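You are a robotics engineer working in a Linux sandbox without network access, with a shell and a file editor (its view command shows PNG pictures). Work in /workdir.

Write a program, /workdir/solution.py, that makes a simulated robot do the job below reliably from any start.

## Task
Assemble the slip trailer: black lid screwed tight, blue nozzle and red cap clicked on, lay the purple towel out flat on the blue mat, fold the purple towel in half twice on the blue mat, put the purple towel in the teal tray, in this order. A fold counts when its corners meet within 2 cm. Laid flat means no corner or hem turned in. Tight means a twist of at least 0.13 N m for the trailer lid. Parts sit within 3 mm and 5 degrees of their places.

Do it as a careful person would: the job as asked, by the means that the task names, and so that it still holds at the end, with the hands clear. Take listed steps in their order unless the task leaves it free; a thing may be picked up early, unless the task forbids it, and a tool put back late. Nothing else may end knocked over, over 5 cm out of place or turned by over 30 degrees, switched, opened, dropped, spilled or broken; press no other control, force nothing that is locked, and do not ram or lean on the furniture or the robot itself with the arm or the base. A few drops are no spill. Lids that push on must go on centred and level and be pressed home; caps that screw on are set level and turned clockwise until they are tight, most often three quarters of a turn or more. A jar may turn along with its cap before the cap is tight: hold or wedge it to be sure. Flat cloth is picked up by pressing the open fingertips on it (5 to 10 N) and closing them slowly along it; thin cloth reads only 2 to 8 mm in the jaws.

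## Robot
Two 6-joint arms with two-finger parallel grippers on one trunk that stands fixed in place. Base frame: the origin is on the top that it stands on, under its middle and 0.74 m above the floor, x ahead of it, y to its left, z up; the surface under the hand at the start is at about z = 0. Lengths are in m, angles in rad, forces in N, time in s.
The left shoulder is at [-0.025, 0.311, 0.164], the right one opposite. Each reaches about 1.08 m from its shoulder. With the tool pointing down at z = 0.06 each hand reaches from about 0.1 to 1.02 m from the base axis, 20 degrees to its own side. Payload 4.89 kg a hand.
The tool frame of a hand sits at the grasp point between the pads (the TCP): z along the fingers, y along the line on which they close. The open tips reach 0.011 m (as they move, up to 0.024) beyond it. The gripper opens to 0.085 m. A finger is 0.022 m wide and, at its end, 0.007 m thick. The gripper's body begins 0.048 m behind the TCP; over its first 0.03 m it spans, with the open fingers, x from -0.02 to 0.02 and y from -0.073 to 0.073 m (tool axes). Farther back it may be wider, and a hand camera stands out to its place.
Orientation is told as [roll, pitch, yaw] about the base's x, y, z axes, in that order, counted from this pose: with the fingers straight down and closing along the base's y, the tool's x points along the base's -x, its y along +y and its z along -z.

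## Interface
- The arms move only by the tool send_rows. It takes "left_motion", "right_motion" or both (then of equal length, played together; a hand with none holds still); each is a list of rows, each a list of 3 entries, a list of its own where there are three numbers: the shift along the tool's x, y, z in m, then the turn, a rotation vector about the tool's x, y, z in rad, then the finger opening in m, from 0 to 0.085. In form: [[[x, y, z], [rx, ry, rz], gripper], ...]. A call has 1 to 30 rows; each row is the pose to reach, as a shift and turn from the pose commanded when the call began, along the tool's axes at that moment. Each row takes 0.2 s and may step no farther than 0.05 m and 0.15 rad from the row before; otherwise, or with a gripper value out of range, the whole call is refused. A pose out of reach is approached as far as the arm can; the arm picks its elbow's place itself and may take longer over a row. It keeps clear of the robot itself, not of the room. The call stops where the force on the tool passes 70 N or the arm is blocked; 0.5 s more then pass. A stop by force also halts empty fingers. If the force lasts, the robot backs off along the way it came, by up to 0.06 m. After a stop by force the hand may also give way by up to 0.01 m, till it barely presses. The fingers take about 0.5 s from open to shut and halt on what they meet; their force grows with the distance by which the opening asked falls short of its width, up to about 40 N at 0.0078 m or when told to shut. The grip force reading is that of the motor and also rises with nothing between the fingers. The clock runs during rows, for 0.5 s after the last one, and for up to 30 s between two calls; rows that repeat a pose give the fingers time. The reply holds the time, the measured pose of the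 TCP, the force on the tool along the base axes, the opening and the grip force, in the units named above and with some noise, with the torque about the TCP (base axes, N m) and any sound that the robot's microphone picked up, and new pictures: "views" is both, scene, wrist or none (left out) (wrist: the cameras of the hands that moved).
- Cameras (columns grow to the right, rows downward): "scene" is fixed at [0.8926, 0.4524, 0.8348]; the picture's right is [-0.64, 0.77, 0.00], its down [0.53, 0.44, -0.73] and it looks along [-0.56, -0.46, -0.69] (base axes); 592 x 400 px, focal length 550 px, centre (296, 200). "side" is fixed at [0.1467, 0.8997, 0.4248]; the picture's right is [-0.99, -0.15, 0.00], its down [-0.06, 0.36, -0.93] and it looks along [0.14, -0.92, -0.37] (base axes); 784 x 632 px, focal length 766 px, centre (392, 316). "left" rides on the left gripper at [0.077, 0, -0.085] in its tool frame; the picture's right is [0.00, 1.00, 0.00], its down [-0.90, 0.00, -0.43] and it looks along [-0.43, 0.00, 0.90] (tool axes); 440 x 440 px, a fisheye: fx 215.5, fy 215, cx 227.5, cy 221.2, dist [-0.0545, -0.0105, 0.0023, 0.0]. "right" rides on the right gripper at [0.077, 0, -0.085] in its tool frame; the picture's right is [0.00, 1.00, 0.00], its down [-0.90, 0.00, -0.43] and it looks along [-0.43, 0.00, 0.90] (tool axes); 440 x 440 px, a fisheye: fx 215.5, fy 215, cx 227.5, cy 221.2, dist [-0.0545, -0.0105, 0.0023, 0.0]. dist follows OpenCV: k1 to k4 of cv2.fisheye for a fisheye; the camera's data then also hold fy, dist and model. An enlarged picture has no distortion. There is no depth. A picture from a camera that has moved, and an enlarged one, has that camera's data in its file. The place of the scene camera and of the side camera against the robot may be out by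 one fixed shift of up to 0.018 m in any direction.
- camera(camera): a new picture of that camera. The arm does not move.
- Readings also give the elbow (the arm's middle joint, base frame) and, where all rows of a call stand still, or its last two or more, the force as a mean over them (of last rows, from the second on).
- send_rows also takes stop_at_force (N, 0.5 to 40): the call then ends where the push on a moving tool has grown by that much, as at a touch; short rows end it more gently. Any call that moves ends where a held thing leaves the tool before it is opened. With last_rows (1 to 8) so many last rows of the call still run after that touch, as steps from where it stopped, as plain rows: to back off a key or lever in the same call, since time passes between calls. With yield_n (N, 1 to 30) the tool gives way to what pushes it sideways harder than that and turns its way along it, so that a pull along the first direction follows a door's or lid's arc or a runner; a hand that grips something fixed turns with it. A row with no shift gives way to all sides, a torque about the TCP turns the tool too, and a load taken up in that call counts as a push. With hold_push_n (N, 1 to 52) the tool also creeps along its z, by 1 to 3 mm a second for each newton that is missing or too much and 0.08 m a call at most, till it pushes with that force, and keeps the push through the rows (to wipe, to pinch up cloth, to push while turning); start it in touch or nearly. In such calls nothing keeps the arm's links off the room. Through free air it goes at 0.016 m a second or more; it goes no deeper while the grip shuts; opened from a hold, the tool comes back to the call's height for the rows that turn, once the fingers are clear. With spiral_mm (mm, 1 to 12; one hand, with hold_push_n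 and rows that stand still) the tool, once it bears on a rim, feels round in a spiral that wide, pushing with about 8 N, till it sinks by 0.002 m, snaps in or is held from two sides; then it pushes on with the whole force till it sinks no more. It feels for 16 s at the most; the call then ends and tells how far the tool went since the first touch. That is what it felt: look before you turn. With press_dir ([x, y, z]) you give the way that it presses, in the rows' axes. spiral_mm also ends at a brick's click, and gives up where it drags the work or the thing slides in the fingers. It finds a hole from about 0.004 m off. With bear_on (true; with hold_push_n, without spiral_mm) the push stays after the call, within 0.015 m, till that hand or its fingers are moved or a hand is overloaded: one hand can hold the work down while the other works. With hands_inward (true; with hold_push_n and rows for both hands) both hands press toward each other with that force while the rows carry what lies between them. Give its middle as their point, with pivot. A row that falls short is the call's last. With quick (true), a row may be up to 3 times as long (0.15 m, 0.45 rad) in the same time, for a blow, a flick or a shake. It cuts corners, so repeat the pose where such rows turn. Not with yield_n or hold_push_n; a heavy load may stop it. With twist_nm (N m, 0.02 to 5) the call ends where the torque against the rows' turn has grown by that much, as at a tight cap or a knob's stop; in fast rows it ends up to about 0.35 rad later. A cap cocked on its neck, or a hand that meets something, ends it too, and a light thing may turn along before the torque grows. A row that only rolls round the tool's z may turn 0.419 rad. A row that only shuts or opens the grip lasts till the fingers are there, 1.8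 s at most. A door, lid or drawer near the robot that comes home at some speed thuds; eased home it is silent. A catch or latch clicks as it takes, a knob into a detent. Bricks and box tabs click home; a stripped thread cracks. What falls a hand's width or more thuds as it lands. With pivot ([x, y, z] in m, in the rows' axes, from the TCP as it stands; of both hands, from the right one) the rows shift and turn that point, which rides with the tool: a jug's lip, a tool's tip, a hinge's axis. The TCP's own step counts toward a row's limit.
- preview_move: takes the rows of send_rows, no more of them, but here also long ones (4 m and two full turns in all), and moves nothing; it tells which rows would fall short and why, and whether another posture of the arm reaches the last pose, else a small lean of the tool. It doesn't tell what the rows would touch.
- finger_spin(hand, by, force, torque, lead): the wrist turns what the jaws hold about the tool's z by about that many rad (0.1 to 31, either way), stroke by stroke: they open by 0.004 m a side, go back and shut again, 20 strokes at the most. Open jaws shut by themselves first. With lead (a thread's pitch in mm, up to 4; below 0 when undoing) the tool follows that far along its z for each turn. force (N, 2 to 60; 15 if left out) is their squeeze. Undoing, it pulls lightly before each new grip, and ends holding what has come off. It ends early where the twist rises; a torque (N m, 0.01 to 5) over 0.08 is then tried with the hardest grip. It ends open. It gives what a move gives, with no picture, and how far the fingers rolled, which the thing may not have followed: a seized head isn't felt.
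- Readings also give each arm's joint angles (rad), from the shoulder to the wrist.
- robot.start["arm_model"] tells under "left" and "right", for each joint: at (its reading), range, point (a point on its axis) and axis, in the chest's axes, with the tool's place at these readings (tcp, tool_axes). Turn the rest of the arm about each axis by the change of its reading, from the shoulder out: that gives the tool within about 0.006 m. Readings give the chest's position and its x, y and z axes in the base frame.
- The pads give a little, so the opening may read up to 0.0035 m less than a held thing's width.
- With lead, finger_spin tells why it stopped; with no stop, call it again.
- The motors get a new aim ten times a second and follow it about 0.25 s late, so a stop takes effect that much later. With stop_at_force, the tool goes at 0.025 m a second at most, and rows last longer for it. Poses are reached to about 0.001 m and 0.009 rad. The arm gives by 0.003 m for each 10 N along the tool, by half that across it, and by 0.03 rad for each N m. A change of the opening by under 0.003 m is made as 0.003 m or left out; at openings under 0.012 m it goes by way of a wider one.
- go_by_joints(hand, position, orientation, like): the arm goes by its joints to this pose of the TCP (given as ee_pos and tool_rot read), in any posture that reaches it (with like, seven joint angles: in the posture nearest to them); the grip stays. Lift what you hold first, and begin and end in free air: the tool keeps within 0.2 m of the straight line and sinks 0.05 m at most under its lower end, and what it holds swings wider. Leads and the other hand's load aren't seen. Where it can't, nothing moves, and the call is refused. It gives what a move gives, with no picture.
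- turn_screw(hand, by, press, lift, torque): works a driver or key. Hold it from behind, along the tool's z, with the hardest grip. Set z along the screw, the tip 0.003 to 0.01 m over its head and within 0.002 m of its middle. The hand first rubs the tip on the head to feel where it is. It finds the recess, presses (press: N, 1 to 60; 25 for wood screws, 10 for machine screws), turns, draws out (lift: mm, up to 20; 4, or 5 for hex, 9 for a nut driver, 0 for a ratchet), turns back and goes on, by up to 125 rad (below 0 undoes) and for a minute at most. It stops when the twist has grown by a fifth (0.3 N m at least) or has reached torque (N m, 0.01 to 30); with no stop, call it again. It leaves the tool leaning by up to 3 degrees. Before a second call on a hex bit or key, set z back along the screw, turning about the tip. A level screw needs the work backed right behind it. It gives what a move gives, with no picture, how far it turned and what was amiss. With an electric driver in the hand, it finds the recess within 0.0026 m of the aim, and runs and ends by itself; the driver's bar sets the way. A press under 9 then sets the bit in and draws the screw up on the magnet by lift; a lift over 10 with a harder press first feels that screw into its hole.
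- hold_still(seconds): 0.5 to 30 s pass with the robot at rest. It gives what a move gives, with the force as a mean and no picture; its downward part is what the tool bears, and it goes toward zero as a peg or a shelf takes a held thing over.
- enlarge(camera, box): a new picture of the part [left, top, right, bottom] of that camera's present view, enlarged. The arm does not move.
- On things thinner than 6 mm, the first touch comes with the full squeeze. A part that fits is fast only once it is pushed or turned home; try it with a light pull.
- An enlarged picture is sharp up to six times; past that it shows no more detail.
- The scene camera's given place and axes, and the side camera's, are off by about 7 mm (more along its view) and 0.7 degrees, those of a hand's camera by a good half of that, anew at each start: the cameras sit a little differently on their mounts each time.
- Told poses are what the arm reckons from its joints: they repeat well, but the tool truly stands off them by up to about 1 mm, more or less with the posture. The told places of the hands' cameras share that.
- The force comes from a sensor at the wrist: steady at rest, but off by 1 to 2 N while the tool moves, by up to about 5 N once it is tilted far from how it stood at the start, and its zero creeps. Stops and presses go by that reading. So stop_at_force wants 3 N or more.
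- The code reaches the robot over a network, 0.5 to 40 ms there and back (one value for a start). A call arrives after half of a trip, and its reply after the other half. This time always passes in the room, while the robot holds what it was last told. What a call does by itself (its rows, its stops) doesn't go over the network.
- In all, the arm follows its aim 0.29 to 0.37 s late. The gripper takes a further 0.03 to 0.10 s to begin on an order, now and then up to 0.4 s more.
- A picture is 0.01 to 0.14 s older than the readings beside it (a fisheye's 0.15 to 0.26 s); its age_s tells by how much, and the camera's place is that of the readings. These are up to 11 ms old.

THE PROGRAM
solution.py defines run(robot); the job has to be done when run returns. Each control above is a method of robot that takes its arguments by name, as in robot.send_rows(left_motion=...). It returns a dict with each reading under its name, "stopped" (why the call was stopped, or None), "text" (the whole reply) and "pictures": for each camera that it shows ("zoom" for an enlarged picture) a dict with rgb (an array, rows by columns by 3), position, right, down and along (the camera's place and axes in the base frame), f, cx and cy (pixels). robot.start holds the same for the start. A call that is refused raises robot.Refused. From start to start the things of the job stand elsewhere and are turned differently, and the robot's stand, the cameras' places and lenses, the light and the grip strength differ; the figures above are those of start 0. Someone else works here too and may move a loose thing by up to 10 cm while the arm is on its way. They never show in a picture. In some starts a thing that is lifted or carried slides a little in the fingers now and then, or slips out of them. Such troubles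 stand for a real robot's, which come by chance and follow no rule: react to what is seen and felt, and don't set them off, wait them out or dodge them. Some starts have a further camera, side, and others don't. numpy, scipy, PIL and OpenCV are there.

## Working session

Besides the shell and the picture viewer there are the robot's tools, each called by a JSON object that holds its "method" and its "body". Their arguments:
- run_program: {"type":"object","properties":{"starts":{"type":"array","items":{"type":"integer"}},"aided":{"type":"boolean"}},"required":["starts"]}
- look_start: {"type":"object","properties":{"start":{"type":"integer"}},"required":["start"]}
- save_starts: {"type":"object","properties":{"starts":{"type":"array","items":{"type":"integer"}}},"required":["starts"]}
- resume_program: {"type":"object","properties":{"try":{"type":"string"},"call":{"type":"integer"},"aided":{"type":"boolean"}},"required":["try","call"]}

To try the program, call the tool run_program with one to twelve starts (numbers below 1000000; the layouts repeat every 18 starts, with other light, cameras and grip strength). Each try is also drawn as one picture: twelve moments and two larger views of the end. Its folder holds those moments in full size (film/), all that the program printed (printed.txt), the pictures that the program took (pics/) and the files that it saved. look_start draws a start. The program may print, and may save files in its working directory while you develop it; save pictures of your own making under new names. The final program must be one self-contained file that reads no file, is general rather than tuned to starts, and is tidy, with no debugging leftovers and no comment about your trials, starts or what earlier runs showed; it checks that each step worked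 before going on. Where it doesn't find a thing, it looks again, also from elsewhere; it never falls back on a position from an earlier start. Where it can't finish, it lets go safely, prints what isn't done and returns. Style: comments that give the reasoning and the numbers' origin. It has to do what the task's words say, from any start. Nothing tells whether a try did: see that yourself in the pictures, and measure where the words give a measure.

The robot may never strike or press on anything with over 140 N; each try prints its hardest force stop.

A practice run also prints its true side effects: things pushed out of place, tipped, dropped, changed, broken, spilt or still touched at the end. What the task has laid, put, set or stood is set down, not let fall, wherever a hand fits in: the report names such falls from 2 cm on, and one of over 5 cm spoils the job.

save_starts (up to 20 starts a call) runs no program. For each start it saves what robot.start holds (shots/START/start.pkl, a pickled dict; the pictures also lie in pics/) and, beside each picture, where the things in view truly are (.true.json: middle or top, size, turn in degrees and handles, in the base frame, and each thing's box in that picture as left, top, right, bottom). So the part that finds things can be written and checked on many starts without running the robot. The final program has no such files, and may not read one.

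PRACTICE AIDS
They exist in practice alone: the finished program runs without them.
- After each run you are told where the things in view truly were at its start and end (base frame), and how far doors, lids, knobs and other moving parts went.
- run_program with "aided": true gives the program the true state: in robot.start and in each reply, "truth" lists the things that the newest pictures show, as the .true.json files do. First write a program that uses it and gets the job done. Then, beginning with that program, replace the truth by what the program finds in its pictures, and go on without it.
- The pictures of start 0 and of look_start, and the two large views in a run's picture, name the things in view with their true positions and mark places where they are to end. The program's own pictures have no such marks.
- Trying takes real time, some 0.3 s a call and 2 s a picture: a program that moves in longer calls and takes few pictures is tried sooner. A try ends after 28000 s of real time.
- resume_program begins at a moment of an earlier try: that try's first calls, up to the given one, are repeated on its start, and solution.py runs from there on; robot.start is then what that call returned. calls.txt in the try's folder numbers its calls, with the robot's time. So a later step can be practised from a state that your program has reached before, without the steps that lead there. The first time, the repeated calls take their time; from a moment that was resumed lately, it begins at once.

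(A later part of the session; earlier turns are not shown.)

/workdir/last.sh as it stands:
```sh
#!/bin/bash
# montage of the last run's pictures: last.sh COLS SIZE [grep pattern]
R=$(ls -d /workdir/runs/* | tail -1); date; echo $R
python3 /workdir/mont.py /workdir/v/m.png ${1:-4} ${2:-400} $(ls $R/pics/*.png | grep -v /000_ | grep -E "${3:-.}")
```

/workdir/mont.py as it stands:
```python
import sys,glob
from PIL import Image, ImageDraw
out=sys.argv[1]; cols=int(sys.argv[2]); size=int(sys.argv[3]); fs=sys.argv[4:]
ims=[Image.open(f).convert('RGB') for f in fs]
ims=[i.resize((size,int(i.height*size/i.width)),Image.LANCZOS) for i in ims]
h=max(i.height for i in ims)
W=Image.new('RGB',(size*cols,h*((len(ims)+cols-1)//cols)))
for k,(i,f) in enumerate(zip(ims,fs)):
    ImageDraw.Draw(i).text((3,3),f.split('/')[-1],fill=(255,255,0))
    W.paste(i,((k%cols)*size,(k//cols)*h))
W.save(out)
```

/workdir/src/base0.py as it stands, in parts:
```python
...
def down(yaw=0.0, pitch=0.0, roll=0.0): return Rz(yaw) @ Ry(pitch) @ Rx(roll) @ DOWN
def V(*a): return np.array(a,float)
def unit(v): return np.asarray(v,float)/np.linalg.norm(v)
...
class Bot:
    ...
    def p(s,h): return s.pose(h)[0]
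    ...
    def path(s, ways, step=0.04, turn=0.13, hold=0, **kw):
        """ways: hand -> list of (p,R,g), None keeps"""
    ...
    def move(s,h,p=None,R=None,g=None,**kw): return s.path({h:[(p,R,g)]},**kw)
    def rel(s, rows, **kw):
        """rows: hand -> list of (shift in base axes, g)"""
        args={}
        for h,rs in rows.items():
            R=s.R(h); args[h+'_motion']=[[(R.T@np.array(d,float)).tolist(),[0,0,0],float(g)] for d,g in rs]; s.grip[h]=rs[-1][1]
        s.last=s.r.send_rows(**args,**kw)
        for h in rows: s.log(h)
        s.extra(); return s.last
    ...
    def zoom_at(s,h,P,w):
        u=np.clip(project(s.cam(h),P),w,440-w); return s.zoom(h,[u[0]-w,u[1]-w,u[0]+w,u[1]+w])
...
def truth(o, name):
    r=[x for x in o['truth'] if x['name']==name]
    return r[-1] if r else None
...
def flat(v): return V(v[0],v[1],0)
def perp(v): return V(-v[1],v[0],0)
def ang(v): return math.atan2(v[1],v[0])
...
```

View /workdir/v/m.png

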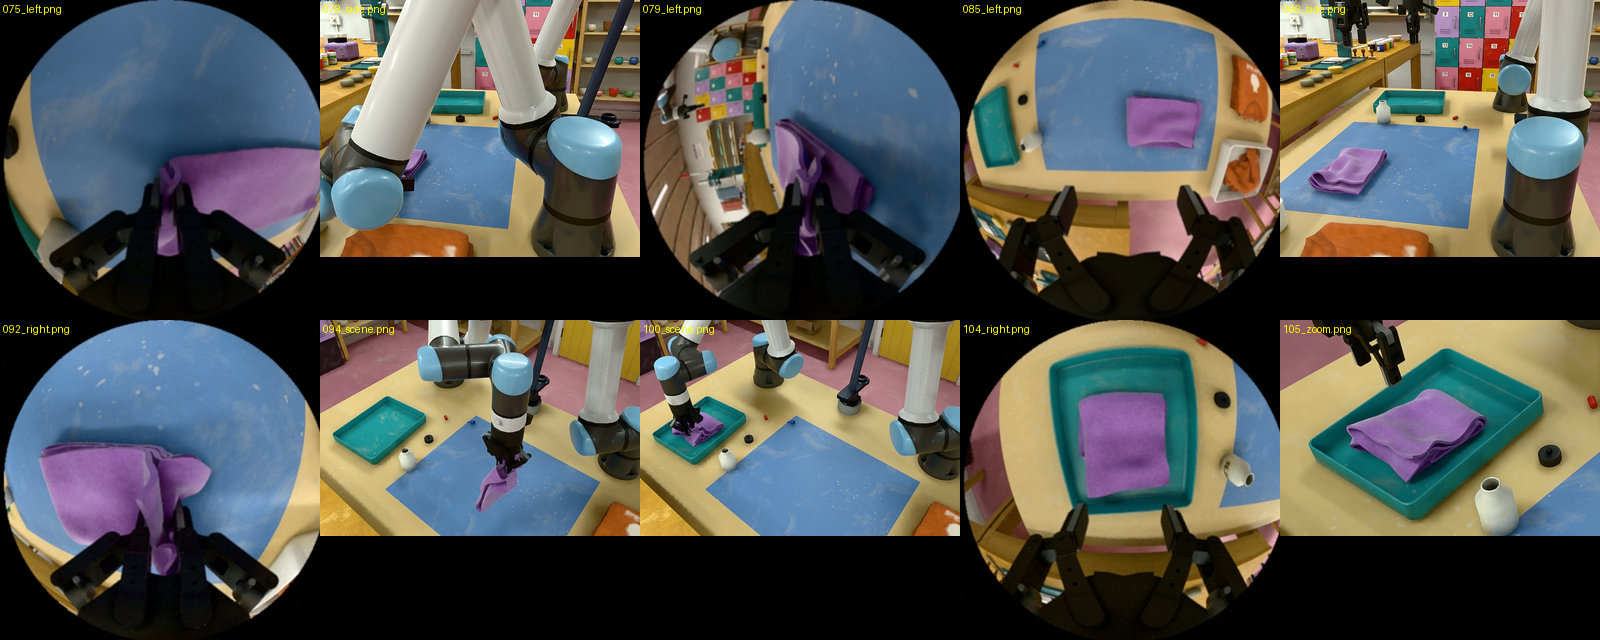

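```bash
cd /workdir
cat > exp/e22.py <<'E'
def run(robot):
    b=Bot(robot); M=V(0.42,0.125,0)
    get=lambda:np.array(truth(b.r.camera(camera='side'),'purple towel')['own_corners'])
    b.move('left',V(0.45,0.4,0.25))
    for h,d,g,push in (('left',0.045,0.06,10),('left',0.045,0.08,20),('left',0.045,0.06,20),('left',0.045,0.08,10),('left',0.02,0.08,20),('left',0.09,0.08,20),('left',0.045,0.08,30),('left',0.045,0.08,5)):
        C=get(); B,A=flat(C[1]+C[2])/2,flat(C[0]+C[3])/2; e=unit(B-A); n=-perp(e)
        c=(A+B)/2+d*n
        b.path({h:[(c+0.07*UP,down(ang(n)),g),(c+0.045*UP,None,None)]})
        b.move(h,c+0.01*UP,down(ang(n)),stop_at_force=3,step=0.01)
        b.rel({h:[((0,0,0),x) for x in (g,g,g,g,*np.arange(g-0.006,0.0119,-0.006),0,0)]},hold_push_n=push); g0=b.last[h+'_finger_gap']; F=b.last[h+'_contact_force'][2]
        D=get(); b.zoom_at(h,c,70); m=(D-C)@e*1e3*V(1,-1,-1,1)
        b.rel({h:[((0,0,0),x) for x in (*np.arange(0.016,g,0.006),g,g)]},hold_push_n=10)
        b.move(h,b.p(h)+0.05*UP); E=get()
        print(h,d,g,push,'gap',g0,'F',F,'in: topA,topB,botB,botA',m.round(),'slip',round(m[0]+m[1]-m[2]-m[3]),'left',((E-C)@e*1e3*V(1,-1,-1,1)).round())
E
cat src/base0.py src/kin0.py exp/common.py exp/e22.py > solution.py
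```

```text
(no output)
```

{"method": "resume_program", "body": {"try": "016_start0", "call": 48, "aided": true}}

```text
start 0: the program crashed; ended at 313 s after 63 calls; force stops 0; side effects: none; picture: runs/025_start0/film.png
truly, at the start (base frame, m): slip trailer bottle middle [0.543, -0.162, 0.042], turned 14.0 degrees; trailer lid middle [0.409, -0.198, 0.013], turned -108.0 degrees; trailer nozzle middle [0.233, -0.135, 0.007], turned -75.0 degrees; nozzle cap middle [0.278, -0.233, 0.008], turned 59.0 degrees; purple towel middle [0.3, 0.172, 0.021], its own corners [[0.219, 0.154, 0.003], [0.323, 0.248, 0.004], [0.432, 0.155, 0.003], [0.239, 0.075, 0.003]], 29% lying open; blue mat top [0.42, 0.125, 0.0], turned -90.0 degrees; teal tray top [0.489, -0.382, 0.004], turned -85.0 degrees; teal tray middle [0.489, -0.382, 0.02], turned 5.0 degrees
truly, at the end (base frame, m): slip trailer bottle middle [0.543, -0.162, 0.042], turned 14.0 degrees; trailer lid middle [0.409, -0.198, 0.013], turned -108.0 degrees; trailer nozzle middle [0.233, -0.135, 0.007], turned -75.0 degrees; nozzle cap middle [0.278, -0.233, 0.008], turned 59.0 degrees; purple towel middle [0.507, 0.116, 0.013], its own corners [[0.444, -0.03, 0.007], [0.45, 0.254, 0.008], [0.465, 0.276, 0.003], [0.454, -0.026, 0.003]], 38% lying open; blue mat top [0.42, 0.125, 0.0], turned -90.0 degrees; teal tray top [0.489, -0.382, 0.004], turned -85.0 degrees; teal tray middle [0.489, -0.382, 0.02], turned 5.0 degrees; clay pat middle [0.86, -0.275, 0.134], turned -79.0 degrees; clay pat middle [0.86, -0.35, 0.134], turned -81.0 degrees
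left 0.045 0.06 10 gap 0.0097 F 9.6 in: topA,topB,botB,botA [21. 23. 22. 20.] slip 2 left [8. 5. 5. 8.]
left 0.045 0.08 20 gap 0.0105 F 20.9 in: topA,topB,botB,botA [28. 34. 31. 26.] slip 5 left [-4. -0. -2. -4.]
left 0.045 0.06 20 gap 0.0105 F 19.3 in: topA,topB,botB,botA [20. 25. 24. 19.] slip 2 left [ 3. 13. 12.  3.]
left 0.045 0.08 10 gap 0.0105 F 10.0 in: topA,topB,botB,botA [32. 29. 25. 31.] slip 5 left [-2. -1. -4. -1.]
left 0.02 0.08 20 gap 0.0135 F 20.2 in: topA,topB,botB,botA [35. 26. 24. 32.] slip 5 left [ 3. 23. 21.  2.]
left 0.09 0.08 20 gap 0.0105 F 20.0 in: topA,topB,botB,botA [18. 25. 17. 20.] slip 6 left [ -6.  -8. -15.  -5.]
Traceback (most recent call last):
  File "solution.py", line 222, in run
    b.move(h,b.p(h)+0.05*UP); E=get()
    ~~~~~~^^^^^^^^^^^^^^^^^^
  File "solution.py", line 59, in move
    def move(s,h,p=None,R=None,g=None,**kw): return s.path({h:[(p,R,g)]},**kw)
                                                    ~~~~~~^^^^^^^^^^^^^^^^^^^^
  File "solution.py", line 53, in path
    if not kw: raise Halt(str(s.last['stopped'])+' err %.3f'%err)
               ^^^^^^^^^^^^^^^^^^^^^^^^^^^^^^^^^^^^^^^^^^^^^^^^^^
<run_path>.Halt: stopped in row 2 (left hand): the held thing left the tool; the commanded pose is now the measured one err 0.004
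```

```bash
cd /workdir && ./last.sh 4 300 zoom
```

```text
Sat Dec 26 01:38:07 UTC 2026
/workdir/runs/025_start0
```

View /workdir/v/m.png

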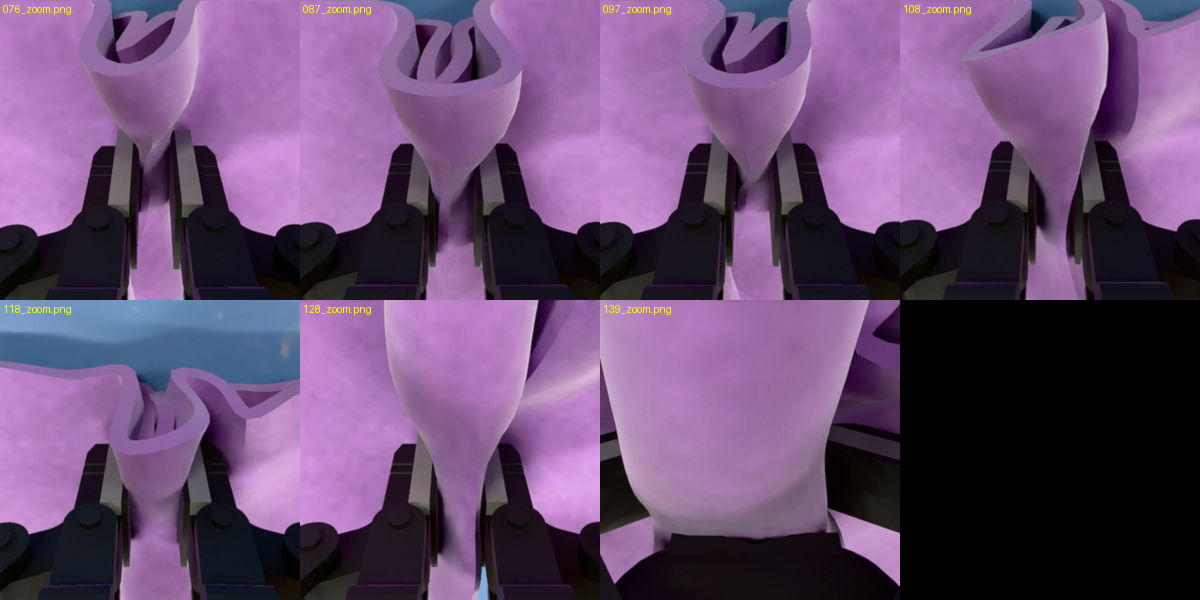

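```bash
cd /workdir && ls && wc -l src/* exp/common.py && nproc && free -g
```

```text
exp
last.sh
mont.py
pics
runs
shots
solution.py
src
start0
topmap.py
v
  146 src/base0.py
   29 src/kin0.py
   34 exp/common.py
  209 total
2
               total        used        free      shared  buff/cache   available
Mem:               3           0           3           0           0           3
Swap:              0           0           0
```

```bash
cd /workdir && cat src/base0.py src/kin0.py exp/common.py
```

```text
import math, time, pickle, re
import numpy as np, cv2
from scipy.spatial.transform import Rotation as Rot
np.set_printoptions(precision=4, suppress=True, linewidth=200)
DOWN = np.diag([-1.0, 1.0, -1.0]); UP=np.array([0,0,1.0])
def rpy_to_R(rpy): return Rot.from_euler('xyz', rpy).as_matrix() @ DOWN
def R_to_rpy(R): return Rot.from_matrix(R @ DOWN).as_euler('xyz')
def rv(v): return Rot.from_rotvec(v).as_matrix()
def log(R): return Rot.from_matrix(R).as_rotvec()
def Rz(a): return rv([0,0,a])
def Ry(a): return rv([0,a,0])
def Rx(a): return rv([a,0,0])
def down(yaw=0.0, pitch=0.0, roll=0.0): return Rz(yaw) @ Ry(pitch) @ Rx(roll) @ DOWN
def V(*a): return np.array(a,float)
def unit(v): return np.asarray(v,float)/np.linalg.norm(v)
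QUIET=False
_LOG=open('log.txt','w') if __name__!='base0' else None
def say(*a): print(*a,file=_LOG,flush=True)
class Halt(Exception): pass
class Bot:
    def __init__(s, robot):
        s.r = robot; s.last = robot.start; s.grip = {}
        for h in ('left','right'):
            g=s.last[h+'_finger_gap']
            s.grip[h] = 0.0 if s.last[h+'_finger_force']>10 else min(0.085, g)
    def pose(s, h): return np.array(s.last[h+'_ee_pos']), rpy_to_R(s.last[h+'_tool_rot'])
    def p(s,h): return s.pose(h)[0]
    def R(s,h): return s.pose(h)[1]
    def path(s, ways, step=0.04, turn=0.13, hold=0, **kw):
        """ways: hand -> list of (p,R,g), None keeps"""
        poses={h:[] for h in ways}; cur={h:(*s.pose(h),s.grip[h]) for h in ways}
        for i in range(len(next(iter(ways.values())))):
            nxt={h:tuple(c if v is None else (np.array(v,float) if k<2 else v) for k,(c,v) in enumerate(zip(cur[h],(list(ways[h][i])+[None,None])[:3]))) for h in ways}
            w={h:log(cur[h][1].T@nxt[h][1]) for h in ways}
            n=max([1]+[max(math.ceil(np.linalg.norm(nxt[h][0]-cur[h][0])/step), math.ceil(np.linalg.norm(w[h])/turn)) for h in ways])
            for h in ways:
                for k in range(1,n+1):
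                    poses[h].append((cur[h][0]+(nxt[h][0]-cur[h][0])*k/n, cur[h][1]@rv(w[h]*k/n), nxt[h][2]))
            cur=nxt
        for h in ways: poses[h]+=[poses[h][-1]]*hold
        N=len(poses[h]); ch=math.ceil(N/math.ceil(N/30))
        for a in range(0,N,ch):
            args={}
            for h in ways:
                p0,R0=s.pose(h)
                args[h+'_motion']=[[(R0.T@(p-p0)).tolist(), log(R0.T@R).tolist(), float(g)] for p,R,g in poses[h][a:a+ch]]
                s.grip[h]=poses[h][a:a+ch][-1][2]
            s.last=s.r.send_rows(**args,**kw)
            err=max(np.linalg.norm(s.p(h)-poses[h][a:a+ch][-1][0]) for h in ways)
            for h in ways: s.log(h)
            if s.last["stopped"] or err>0.015:
                s.extra()
                if not kw: raise Halt(str(s.last['stopped'])+' err %.3f'%err)
                return s.last
        return s.last
    def extra(s):
        x=[l[:150] for l in s.last['text'].split('\n') if not re.match(r'(left_|right_|chest|time|left joints|right joints)',l)]
        if x: say('   >>',x)
    def move(s,h,p=None,R=None,g=None,**kw): return s.path({h:[(p,R,g)]},**kw)
    def rel(s, rows, **kw):
        """rows: hand -> list of (shift in base axes, g)"""
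        args={}
        for h,rs in rows.items():
            R=s.R(h); args[h+'_motion']=[[(R.T@np.array(d,float)).tolist(),[0,0,0],float(g)] for d,g in rs]; s.grip[h]=rs[-1][1]
        s.last=s.r.send_rows(**args,**kw)
        for h in rows: s.log(h)
        s.extra(); return s.last
    def call(s,name,h=None,**kw):
        if h: kw['hand']=h
        s.last=getattr(s.r,name)(**kw)
        for k in ([h] if h else ['left','right']): s.log(k)
        s.extra(); return s.last
    def log(s,h):
        if QUIET: return
        l=s.last
        say(h[0], 't',l['time'], l[h+'_ee_pos'], l[h+'_tool_rot'], 'F',l[h+'_contact_force'],'T',l[h+'_torque'],'gap',l[h+'_finger_gap'],l[h+'_finger_force'], 'STOP' if l['stopped'] else '')
    def pic(s, cam):
        o = s.r.camera(camera=cam); s.tr=o; return o['pictures'][cam]
    def zoom(s, cam, box):
        o = s.r.enlarge(camera=cam, box=[int(b) for b in box]); s.tr=o; return o['pictures']['zoom']
    def cam(s,h):
        pp,RR=s.pose(h)
        return dict(position=pp+RR@V(0.077,0,-0.085),right=RR[:,1],down=RR@V(-0.903,0,-0.43),along=RR@V(-0.43,0,0.903),f=215.5,fy=215,cx=227.5,cy=221.2,dist=[-0.0545,-0.0105,0.0023,0],model='fisheye')
    def zoom_at(s,h,P,w):
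        u=np.clip(project(s.cam(h),P),w,440-w); return s.zoom(h,[u[0]-w,u[1]-w,u[0]+w,u[1]+w])
def project(pic, P):
    P=np.asarray(P,float); d=P-pic['position']
    x,y,z = d@pic['right'], d@pic['down'], d@pic['along']
    if pic.get('model')=='fisheye':
        r=np.hypot(x,y)+1e-12; t=np.arctan2(r,z); k=pic['dist']
        td=t*(1+k[0]*t**2+k[1]*t**4+k[2]*t**6+k[3]*t**8)
        return np.stack([pic['cx']+pic['f']*td*x/r, pic['cy']+pic['fy']*td*y/r],-1)
    return np.stack([pic['cx']+pic['f']*x/z, pic['cy']+pic.get('fy',pic['f'])*y/z],-1)
def truth(o, name):
    r=[x for x in o['truth'] if x['name']==name]
    return r[-1] if r else None
def towel(b,cam='scene'):
    b.pic(cam); t=truth(b.tr,'purple towel'); print('TOWEL',t and [t.get(k) for k in ('own_corners','lies_open','top_z')]); return t
def sweep(b, fns, T, **kw):
    """fns: hand -> f(s) giving (p,R) for s in 0..1; eased over T seconds"""
    n=int(round(T/0.2)); ss=0.5-0.5*np.cos(np.pi*np.arange(1,n+1)/n)
    return b.path({h:[(*f(x),None) for x in ss] for h,f in fns.items()}, step=0.0499, turn=0.149, **kw)
def ease(b, goals, T=None, **kw):
    fns={}; TT=1.2
    for h,(p,R) in goals.items():
        p0,R0=b.pose(h); p=p0 if p is None else np.array(p,float); w=log(R0.T@(R0 if R is None else R))
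        fns[h]=(lambda x,p0=p0,R0=R0,p=p,w=w:(p0+(p-p0)*x,R0@rv(w*x)))
        TT=max(TT,np.linalg.norm(p-p0)/0.13,np.linalg.norm(w)/0.45)
    return sweep(b,fns,T or TT,**kw)
def pinch(b, spots, g=0.04, push=6, ztouch=0.036):
    b.path({h:[(V(*b.p(h)[:2],max(0.16,b.p(h)[2])),None,g),(V(c[0],c[1],0.16),down(y),g),(V(c[0],c[1],ztouch),None,None)] for h,(c,y) in spots.items()})
    for h,(c,y) in spots.items():
        b.move(h,V(c[0],c[1],0.01),down(y),stop_at_force=3,step=0.01)
        b.rel({h:[([0,0,0],x) for x in (g,g,*np.arange(g-0.007,0.0119,-0.007),0,0)]},hold_push_n=push)
def overview(b,h='left',p=(0.42,0.125,0.38)):
    b.move(h,V(*p),down(),0.085); return towel(b,h)
def wrap(a,c=0.0,period=2*np.pi): return c+(a-c+period/2)%period-period/2
def hem_pinch(b, spots, g=0.036, push=6, ztouch=0.036, inset=0.005):
    """spots: hand -> (point on hem, outward unit vector, yaw)"""
    cs={h:(c-n*(inset+g/2),y) for h,(c,n,y) in spots.items()}
    b.path({h:[(V(*b.p(h)[:2],max(0.16,b.p(h)[2])),None,g),(V(c[0],c[1],0.16),down(y),g),(V(c[0],c[1],ztouch),None,None)] for h,(c,y) in cs.items()})
    for h,(c,y) in cs.items():
        n=spots[h][1]
        b.move(h,V(c[0],c[1],0.01),down(y),stop_at_force=3,step=0.01)
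        b.rel({h:[(-n*(g-max(x,0.006))/2,x) for x in (g,g,*np.arange(g-0.006,0.0119,-0.006),0,0)]},hold_push_n=push)
def flat(v): return V(v[0],v[1],0)
def perp(v): return V(-v[1],v[0],0)
def ang(v): return math.atan2(v[1],v[0])
def release(b,hs,g=0.04):
    b.path({h:[(None,None,g)] for h in hs},hold=1)
    b.path({h:[(b.p(h)+V(0,0,0.15),None,g)] for h in hs})
BOTH=('left','right')
def tip(g): return 0.011+math.sqrt(0.0575**2-(g/2-0.0055)**2)-0.044
def twist(b,h,a,g,n=None,hold=0,**kw):
    n=n or max(1,math.ceil(abs(a)/0.1))
    return b.call('send_rows',**{h+'_motion':[[[0,0,0],[0,0,a*min(k,n)/n],g] for k in range(1,n+1+hold)]},**kw)
def corners(b,cam='scene'): return np.array(towel(b,cam)['own_corners'])
def hem(b, spots, g=0.04, push=10, inset=0.006, ztouch=0.036, zup=0.12):
    """spots: hand -> (point on hem, outward unit vector, yaw)"""
    cs={h:(c-n*(inset+g/2),y) for h,(c,n,y) in spots.items()}
    b.path({h:[(V(*b.p(h)[:2],max(zup,b.p(h)[2])),None,g),(V(c[0],c[1],zup),down(y),g),(V(c[0],c[1],ztouch),None,None)] for h,(c,y) in cs.items()})
    for h,(c,y) in cs.items():
        n=spots[h][1]
        b.move(h,V(c[0],c[1],0.01),down(y),stop_at_force=3,step=0.01)
        b.rel({h:[(-n*(g-max(x,0.006))/2,x) for x in (g,g,*np.arange(g-0.007,0.0119,-0.007),0,0)]},hold_push_n=push)
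        print('pinch',h,b.last[h+'_finger_gap'],b.p(h))
MIRROR={'right':V(1,1,1),'left':V(1,-1,1)}
FOOT=V(0.06,-0.42,0.164)
def fk(h,q):
    u=V(math.cos(q[0]),math.sin(q[0]),0); v=V(-u[1],u[0],0)
    E=FOOT+0.425*(math.sin(q[1])*u+math.cos(q[1])*UP)
    W1=E+0.392*(math.sin(q[1]+q[2])*u+math.cos(q[1]+q[2])*UP)
    n=math.cos(q[3])*u+math.sin(q[3])*UP
    z=math.sin(q[4])*np.cross(v,n)+math.cos(q[4])*v
    x=-math.cos(q[5])*n-math.sin(q[5])*np.cross(z,n)
    W=W1+0.134*v+0.1*n
    m=MIRROR[h]; x,z=x*m,z*m
    return (W*m+0.2423*z), np.column_stack([x,np.cross(z,x),z])
def ik(h,p,R):
    m=MIRROR[h]; x,z=R[:,0]*m,R[:,2]*m
    W=p*m-0.2423*z-FOOT; r=math.hypot(W[0],W[1])
    if r<0.15: return None
    q1=math.atan2(W[1],W[0])-math.asin(0.134/r)
    u=V(math.cos(q1),math.sin(q1),0); v=V(-u[1],u[0],0)
    n=unit(np.cross(z,v)); W1=W-0.1*n; a,c=W1@u,W1[2]
    k=(a*a+c*c-0.425**2-0.392**2)/(2*0.425*0.392)
    if abs(k)>1: return None
    q3=math.acos(k); q2=math.atan2(a,c)-math.atan2(0.392*math.sin(q3),0.425+0.392*k)
    return V(q1,q2,q3,math.atan2(n[2],n@u),math.acos(z@v),math.atan2(-x@np.cross(z,n),-x@n))
def travel(b,h,p,R,g=None,z=0.2,**kw):
    p0,R0=b.pose(h); p=np.array(p,float)
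    a=V(p0[0],p0[1],max(z,p0[2])); c=V(p[0],p[1],max(z,p[2]))
    q0,q1=ik(h,a,R0),ik(h,c,R); print('   q',q1)
    n=max(2,math.ceil(np.abs(q1-q0).max()/0.1))
    return b.path({h:[(a,R0,g)]+[(*fk(h,q0+(q1-q0)*k/n),g) for k in range(1,n+1)]+[(p,R,g)]},step=0.049,turn=0.149,**kw)
def look(b,M):
    b.path({'right':[(V(0.45,-0.3,0.3),down(),None)],'left':[(M+V(0.08,0,0.33),down(),0.085)]})
    C=corners(b,'left'); b.pic('side'); return C
def mid(b, spots, g=0.04, push=10, ztouch=0.04, zup=0.12):
    b.path({h:[(V(*b.p(h)[:2],max(zup,b.p(h)[2])),None,g),(V(c[0],c[1],zup),down(y),g),(V(c[0],c[1],ztouch),None,None)] for h,(c,y) in spots.items()})
    for h,(c,y) in spots.items():
        b.move(h,V(c[0],c[1],0.01),down(y),stop_at_force=3,step=0.01)
        b.rel({h:[((0,0,0),x) for x in (g,g,*np.arange(g-0.007,0.0119,-0.007),0,0)]},hold_push_n=push)
        print('pinch',h,b.last[h+'_finger_gap'],b.p(h))
def spread(C):
    D=C[:,None]-C[None]; print('SPREAD xy %.1f 3d %.1f'%(1e3*np.linalg.norm(D[...,:2],axis=2).max(),1e3*np.linalg.norm(D,axis=2).max()))
def lay(b,hs,d,run,z1,roll,T=None,brush=0.3):
    P={h:b.pose(h) for h in hs}; S=lambda s:min(1,s/0.9); ax=np.cross(UP,d)
    sweep(b,{h:(lambda s,p0=p0,R0=R0:(p0+d*run*s-UP*(p0[2]-z1)*(brush*S(s)+(1-brush)*S(s)**2.2),rv(ax*roll*S(s)**2)@R0)) for h,(p0,R0) in P.items()},T or 5.6)
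def slide_off(b,hs,d):
    b.path({h:[(None,None,0.03)] for h in hs},hold=1); b.path({h:[(b.p(h)+0.04*d+0.02*UP,None,None)] for h in hs},step=0.02); b.path({h:[(b.p(h)+0.15*UP,None,None)] for h in hs})
def edge_pinch(b,h,c,n,yaw,g,inset,roll,push,keep=1.0):
    """c point on hem, n outward; roll>0 lowers the outer finger; keep=1: inner finger stays"""
    R=rv(np.cross(UP,n)*roll)@down(yaw); m=flat(c)-n*(inset+g/2)
    P=lambda z:m+UP*z-R[:,2]*tip(g)
    b.path({h:[(V(*b.p(h)[:2],max(0.1,b.p(h)[2])),None,g),(P(0.07),R,g),(P(0.022),None,None)]})
    b.move(h,P(-0.01),R,stop_at_force=3,step=0.01)
    b.rel({h:[(-keep*n*(g-max(x,0.008))/2,x) for x in (g,g,*np.arange(g-0.007,0.0119,-0.007),0,0)]},hold_push_n=push)
def flip(b,h,goal,e,roll=1.2,rise=0.40):
    p0,R0=b.pose(h); T=tip(0.008); ax=np.cross(UP,e); p0=flat(p0+R0[:,2]*T); L=np.linalg.norm(goal-p0)
    roll-=math.asin(-R0[:,2]@e)
    def f(s):
        R=rv(ax*roll*s)@R0
        return p0+(goal-p0)*(1-math.cos(np.pi*s))/2+V(0,0,0.006+0.032*s+rise*L*math.sin(np.pi*s))-R[:,2]*T,R
    sweep(b,{h:f},6)
    corners(b,'side'); b.pic(h); p=b.p(h)
    b.move(h,p+0.006*UP,None,0.03,hold=1)
    b.move(h,p+0.07*e+0.03*UP,step=0.01)
    b.move(h,b.p(h)+V(0,0,0.1))
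```

```bash
cd /workdir && cat last.sh mont.py && for r in 016 017 019 021 022 023 024; do echo == $r; grep -E "TOWEL|SPREAD" runs/${r}_*/printed.txt | cut -c1-220; done; python -c "import mujoco" ; pip list 2>/dev/null | head -40
```

```text
#!/bin/bash
# montage of the last run's pictures: last.sh COLS SIZE [grep pattern]
R=$(ls -d /workdir/runs/* | tail -1); date; echo $R
python3 /workdir/mont.py /workdir/v/m.png ${1:-4} ${2:-400} $(ls $R/pics/*.png | grep -v /000_ | grep -E "${3:-.}")
import sys,glob
from PIL import Image, ImageDraw
out=sys.argv[1]; cols=int(sys.argv[2]); size=int(sys.argv[3]); fs=sys.argv[4:]
ims=[Image.open(f).convert('RGB') for f in fs]
ims=[i.resize((size,int(i.height*size/i.width)),Image.LANCZOS) for i in ims]
h=max(i.height for i in ims)
W=Image.new('RGB',(size*cols,h*((len(ims)+cols-1)//cols)))
for k,(i,f) in enumerate(zip(ims,fs)):
    ImageDraw.Draw(i).text((3,3),f.split('/')[-1],fill=(255,255,0))
    W.paste(i,((k%cols)*size,(k//cols)*h))
W.save(out)
== 016
TOWEL [[[0.388, -0.095, 0.003], [0.36, 0.301, 0.003], [0.625, 0.319, 0.009], [0.653, -0.064, 0.01]], 0.97, 0.012]
TOWEL [[[0.388, -0.073, 0.03], [0.387, 0.32, 0.037], [0.402, 0.326, 0.035], [0.423, -0.064, 0.034]], 0.14, 0.169]
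TOWEL [[[0.448, -0.075, 0.008], [0.45, 0.319, 0.01], [0.457, 0.326, 0.003], [0.459, -0.071, 0.003]], 0.5, 0.027]
TOWEL [[[0.438, -0.069, 0.007], [0.441, 0.316, 0.01], [0.448, 0.323, 0.003], [0.449, -0.066, 0.003]], 0.52, 0.033]
TOWEL [[[0.43, 0.086, 0.058], [0.442, 0.153, 0.054], [0.439, 0.146, 0.042], [0.436, 0.129, 0.048]], 0.09, 0.248]
TOWEL [[[0.423, 0.142, 0.003], [0.454, 0.182, 0.017], [0.452, 0.19, 0.007], [0.447, 0.176, 0.007]], 0.26, 0.04]
== 017
TOWEL [[[0.438, -0.069, 0.007], [0.441, 0.316, 0.01], [0.448, 0.323, 0.003], [0.449, -0.066, 0.003]], 0.52, 0.033]
TOWEL [[[0.42, 0.078, 0.064], [0.429, 0.151, 0.061], [0.426, 0.141, 0.055], [0.427, 0.121, 0.058]], 0.09, 0.252]
TOWEL [[[0.389, 0.074, 0.003], [0.352, 0.082, 0.031], [0.345, 0.08, 0.022], [0.353, 0.077, 0.019]], 0.25, 0.041]
== 019
TOWEL [[[0.438, -0.069, 0.007], [0.441, 0.316, 0.01], [0.448, 0.323, 0.003], [0.449, -0.066, 0.003]], 0.52, 0.033]
TOWEL [[[0.25, -0.003, 0.034], [0.205, 0.021, 0.037], [0.213, 0.017, 0.023], [0.224, 0.018, 0.021]], 0.09, 0.226]
TOWEL [[[0.352, -0.001, 0.003], [0.347, 0.025, 0.024], [0.331, 0.024, 0.019], [0.334, 0.025, 0.012]], 0.26, 0.043]
SPREAD xy 32.6 3d 36.4
TOWEL [[[0.352, -0.001, 0.003], [0.347, 0.025, 0.024], [0.331, 0.023, 0.019], [0.333, 0.025, 0.012]], 0.27, 0.043]
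SPREAD xy 32.2 3d 35.7
TOWEL [[[0.366, 0.002, 0.197], [0.355, 0.031, 0.232], [0.346, 0.027, 0.219], [0.35, 0.029, 0.207]], 0.11, 0.257]
SPREAD xy 32.0 3d 46.8
TOWEL [[[0.415, -0.449, 0.008], [0.42, -0.425, 0.03], [0.413, -0.431, 0.019], [0.412, -0.428, 0.013]], 0.19, 0.059]
SPREAD xy 24.5 3d 32.9
TOWEL [[[0.38, -0.455, 0.007], [0.38, -0.433, 0.027], [0.368, -0.432, 0.021], [0.37, -0.431, 0.015]], 0.25, 0.045]
SPREAD xy 26.0 3d 29.7
== 021
TOWEL [[[0.388, -0.095, 0.003], [0.36, 0.301, 0.003], [0.625, 0.319, 0.009], [0.653, -0.064, 0.01]], 0.97, 0.012]
TOWEL [[[0.307, 0.272, 0.018], [0.313, 0.301, 0.019], [0.585, 0.298, 0.018], [0.578, 0.274, 0.022]], 0.09, 0.214]
TOWEL [[[0.312, 0.179, 0.003], [0.318, 0.187, 0.009], [0.593, 0.175, 0.01], [0.587, 0.165, 0.003]], 0.51, 0.019]
TOWEL [[[0.314, 0.21, 0.003], [0.272, 0.226, 0.021], [0.322, 0.223, 0.02], [0.319, 0.207, 0.003]], 0.11, 0.154]
SPREAD xy 50.7 3d 53.8
TOWEL [[[0.354, 0.212, 0.008], [0.369, 0.224, 0.017], [0.396, 0.224, 0.003], [0.361, 0.207, 0.003]], 0.27, 0.042]
SPREAD xy 43.7 3d 44.0
TOWEL [[[0.353, 0.211, 0.007], [0.368, 0.224, 0.018], [0.396, 0.224, 0.003], [0.36, 0.207, 0.003]], 0.29, 0.034]
SPREAD xy 44.9 3d 45.1
== 022
TOWEL [[[0.438, -0.069, 0.007], [0.441, 0.316, 0.01], [0.448, 0.323, 0.003], [0.449, -0.066, 0.003]], 0.52, 0.033]
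TOWEL [[[0.437, 0.282, 0.051], [0.441, 0.316, 0.01], [0.448, 0.323, 0.003], [0.398, 0.127, 0.003]], 0.33, 0.051]
TOWEL [[[0.437, 0.294, 0.06], [0.441, 0.316, 0.01], [0.448, 0.323, 0.003], [0.398, 0.127, 0.003]], 0.33, 0.06]
TOWEL [[[0.44, 0.318, 0.033], [0.441, 0.316, 0.007], [0.448, 0.323, 0.003], [0.398, 0.127, 0.003]], 0.33, 0.049]
TOWEL [[[0.44, 0.318, 0.033], [0.441, 0.316, 0.007], [0.448, 0.323, 0.003], [0.398, 0.127, 0.003]], 0.33, 0.049]
SPREAD xy 202.3 3d 202.3
== 023
== 024
TOWEL [[[0.438, -0.069, 0.007], [0.441, 0.316, 0.01], [0.448, 0.323, 0.003], [0.449, -0.066, 0.003]], 0.52, 0.033]
TOWEL [[[0.442, 0.288, 0.045], [0.441, 0.316, 0.01], [0.448, 0.323, 0.003], [0.449, 0.277, 0.036]], 0.25, 0.062]
TOWEL [[[0.438, 0.335, 0.012], [0.441, 0.315, 0.007], [0.448, 0.323, 0.003], [0.442, 0.311, 0.029]], 0.26, 0.044]
SPREAD xy 24.3 3d 29.7
TOWEL [[[0.449, 0.232, 0.215], [0.442, 0.226, 0.221], [0.449, 0.224, 0.205], [0.448, 0.19, 0.278]], 0.09, 0.278]
SPREAD xy 42.0 3d 80.5
TOWEL [[[0.559, -0.333, 0.02], [0.55, -0.325, 0.025], [0.557, -0.332, 0.015], [0.528, -0.34, 0.08]], 0.19, 0.08]
SPREAD xy 31.8 3d 71.6
TOWEL [[[0.583, -0.322, 0.011], [0.568, -0.324, 0.018], [0.573, -0.336, 0.011], [0.565, -0.314, 0.056]], 0.22, 0.063]
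SPREAD xy 23.4 3d 50.7
```

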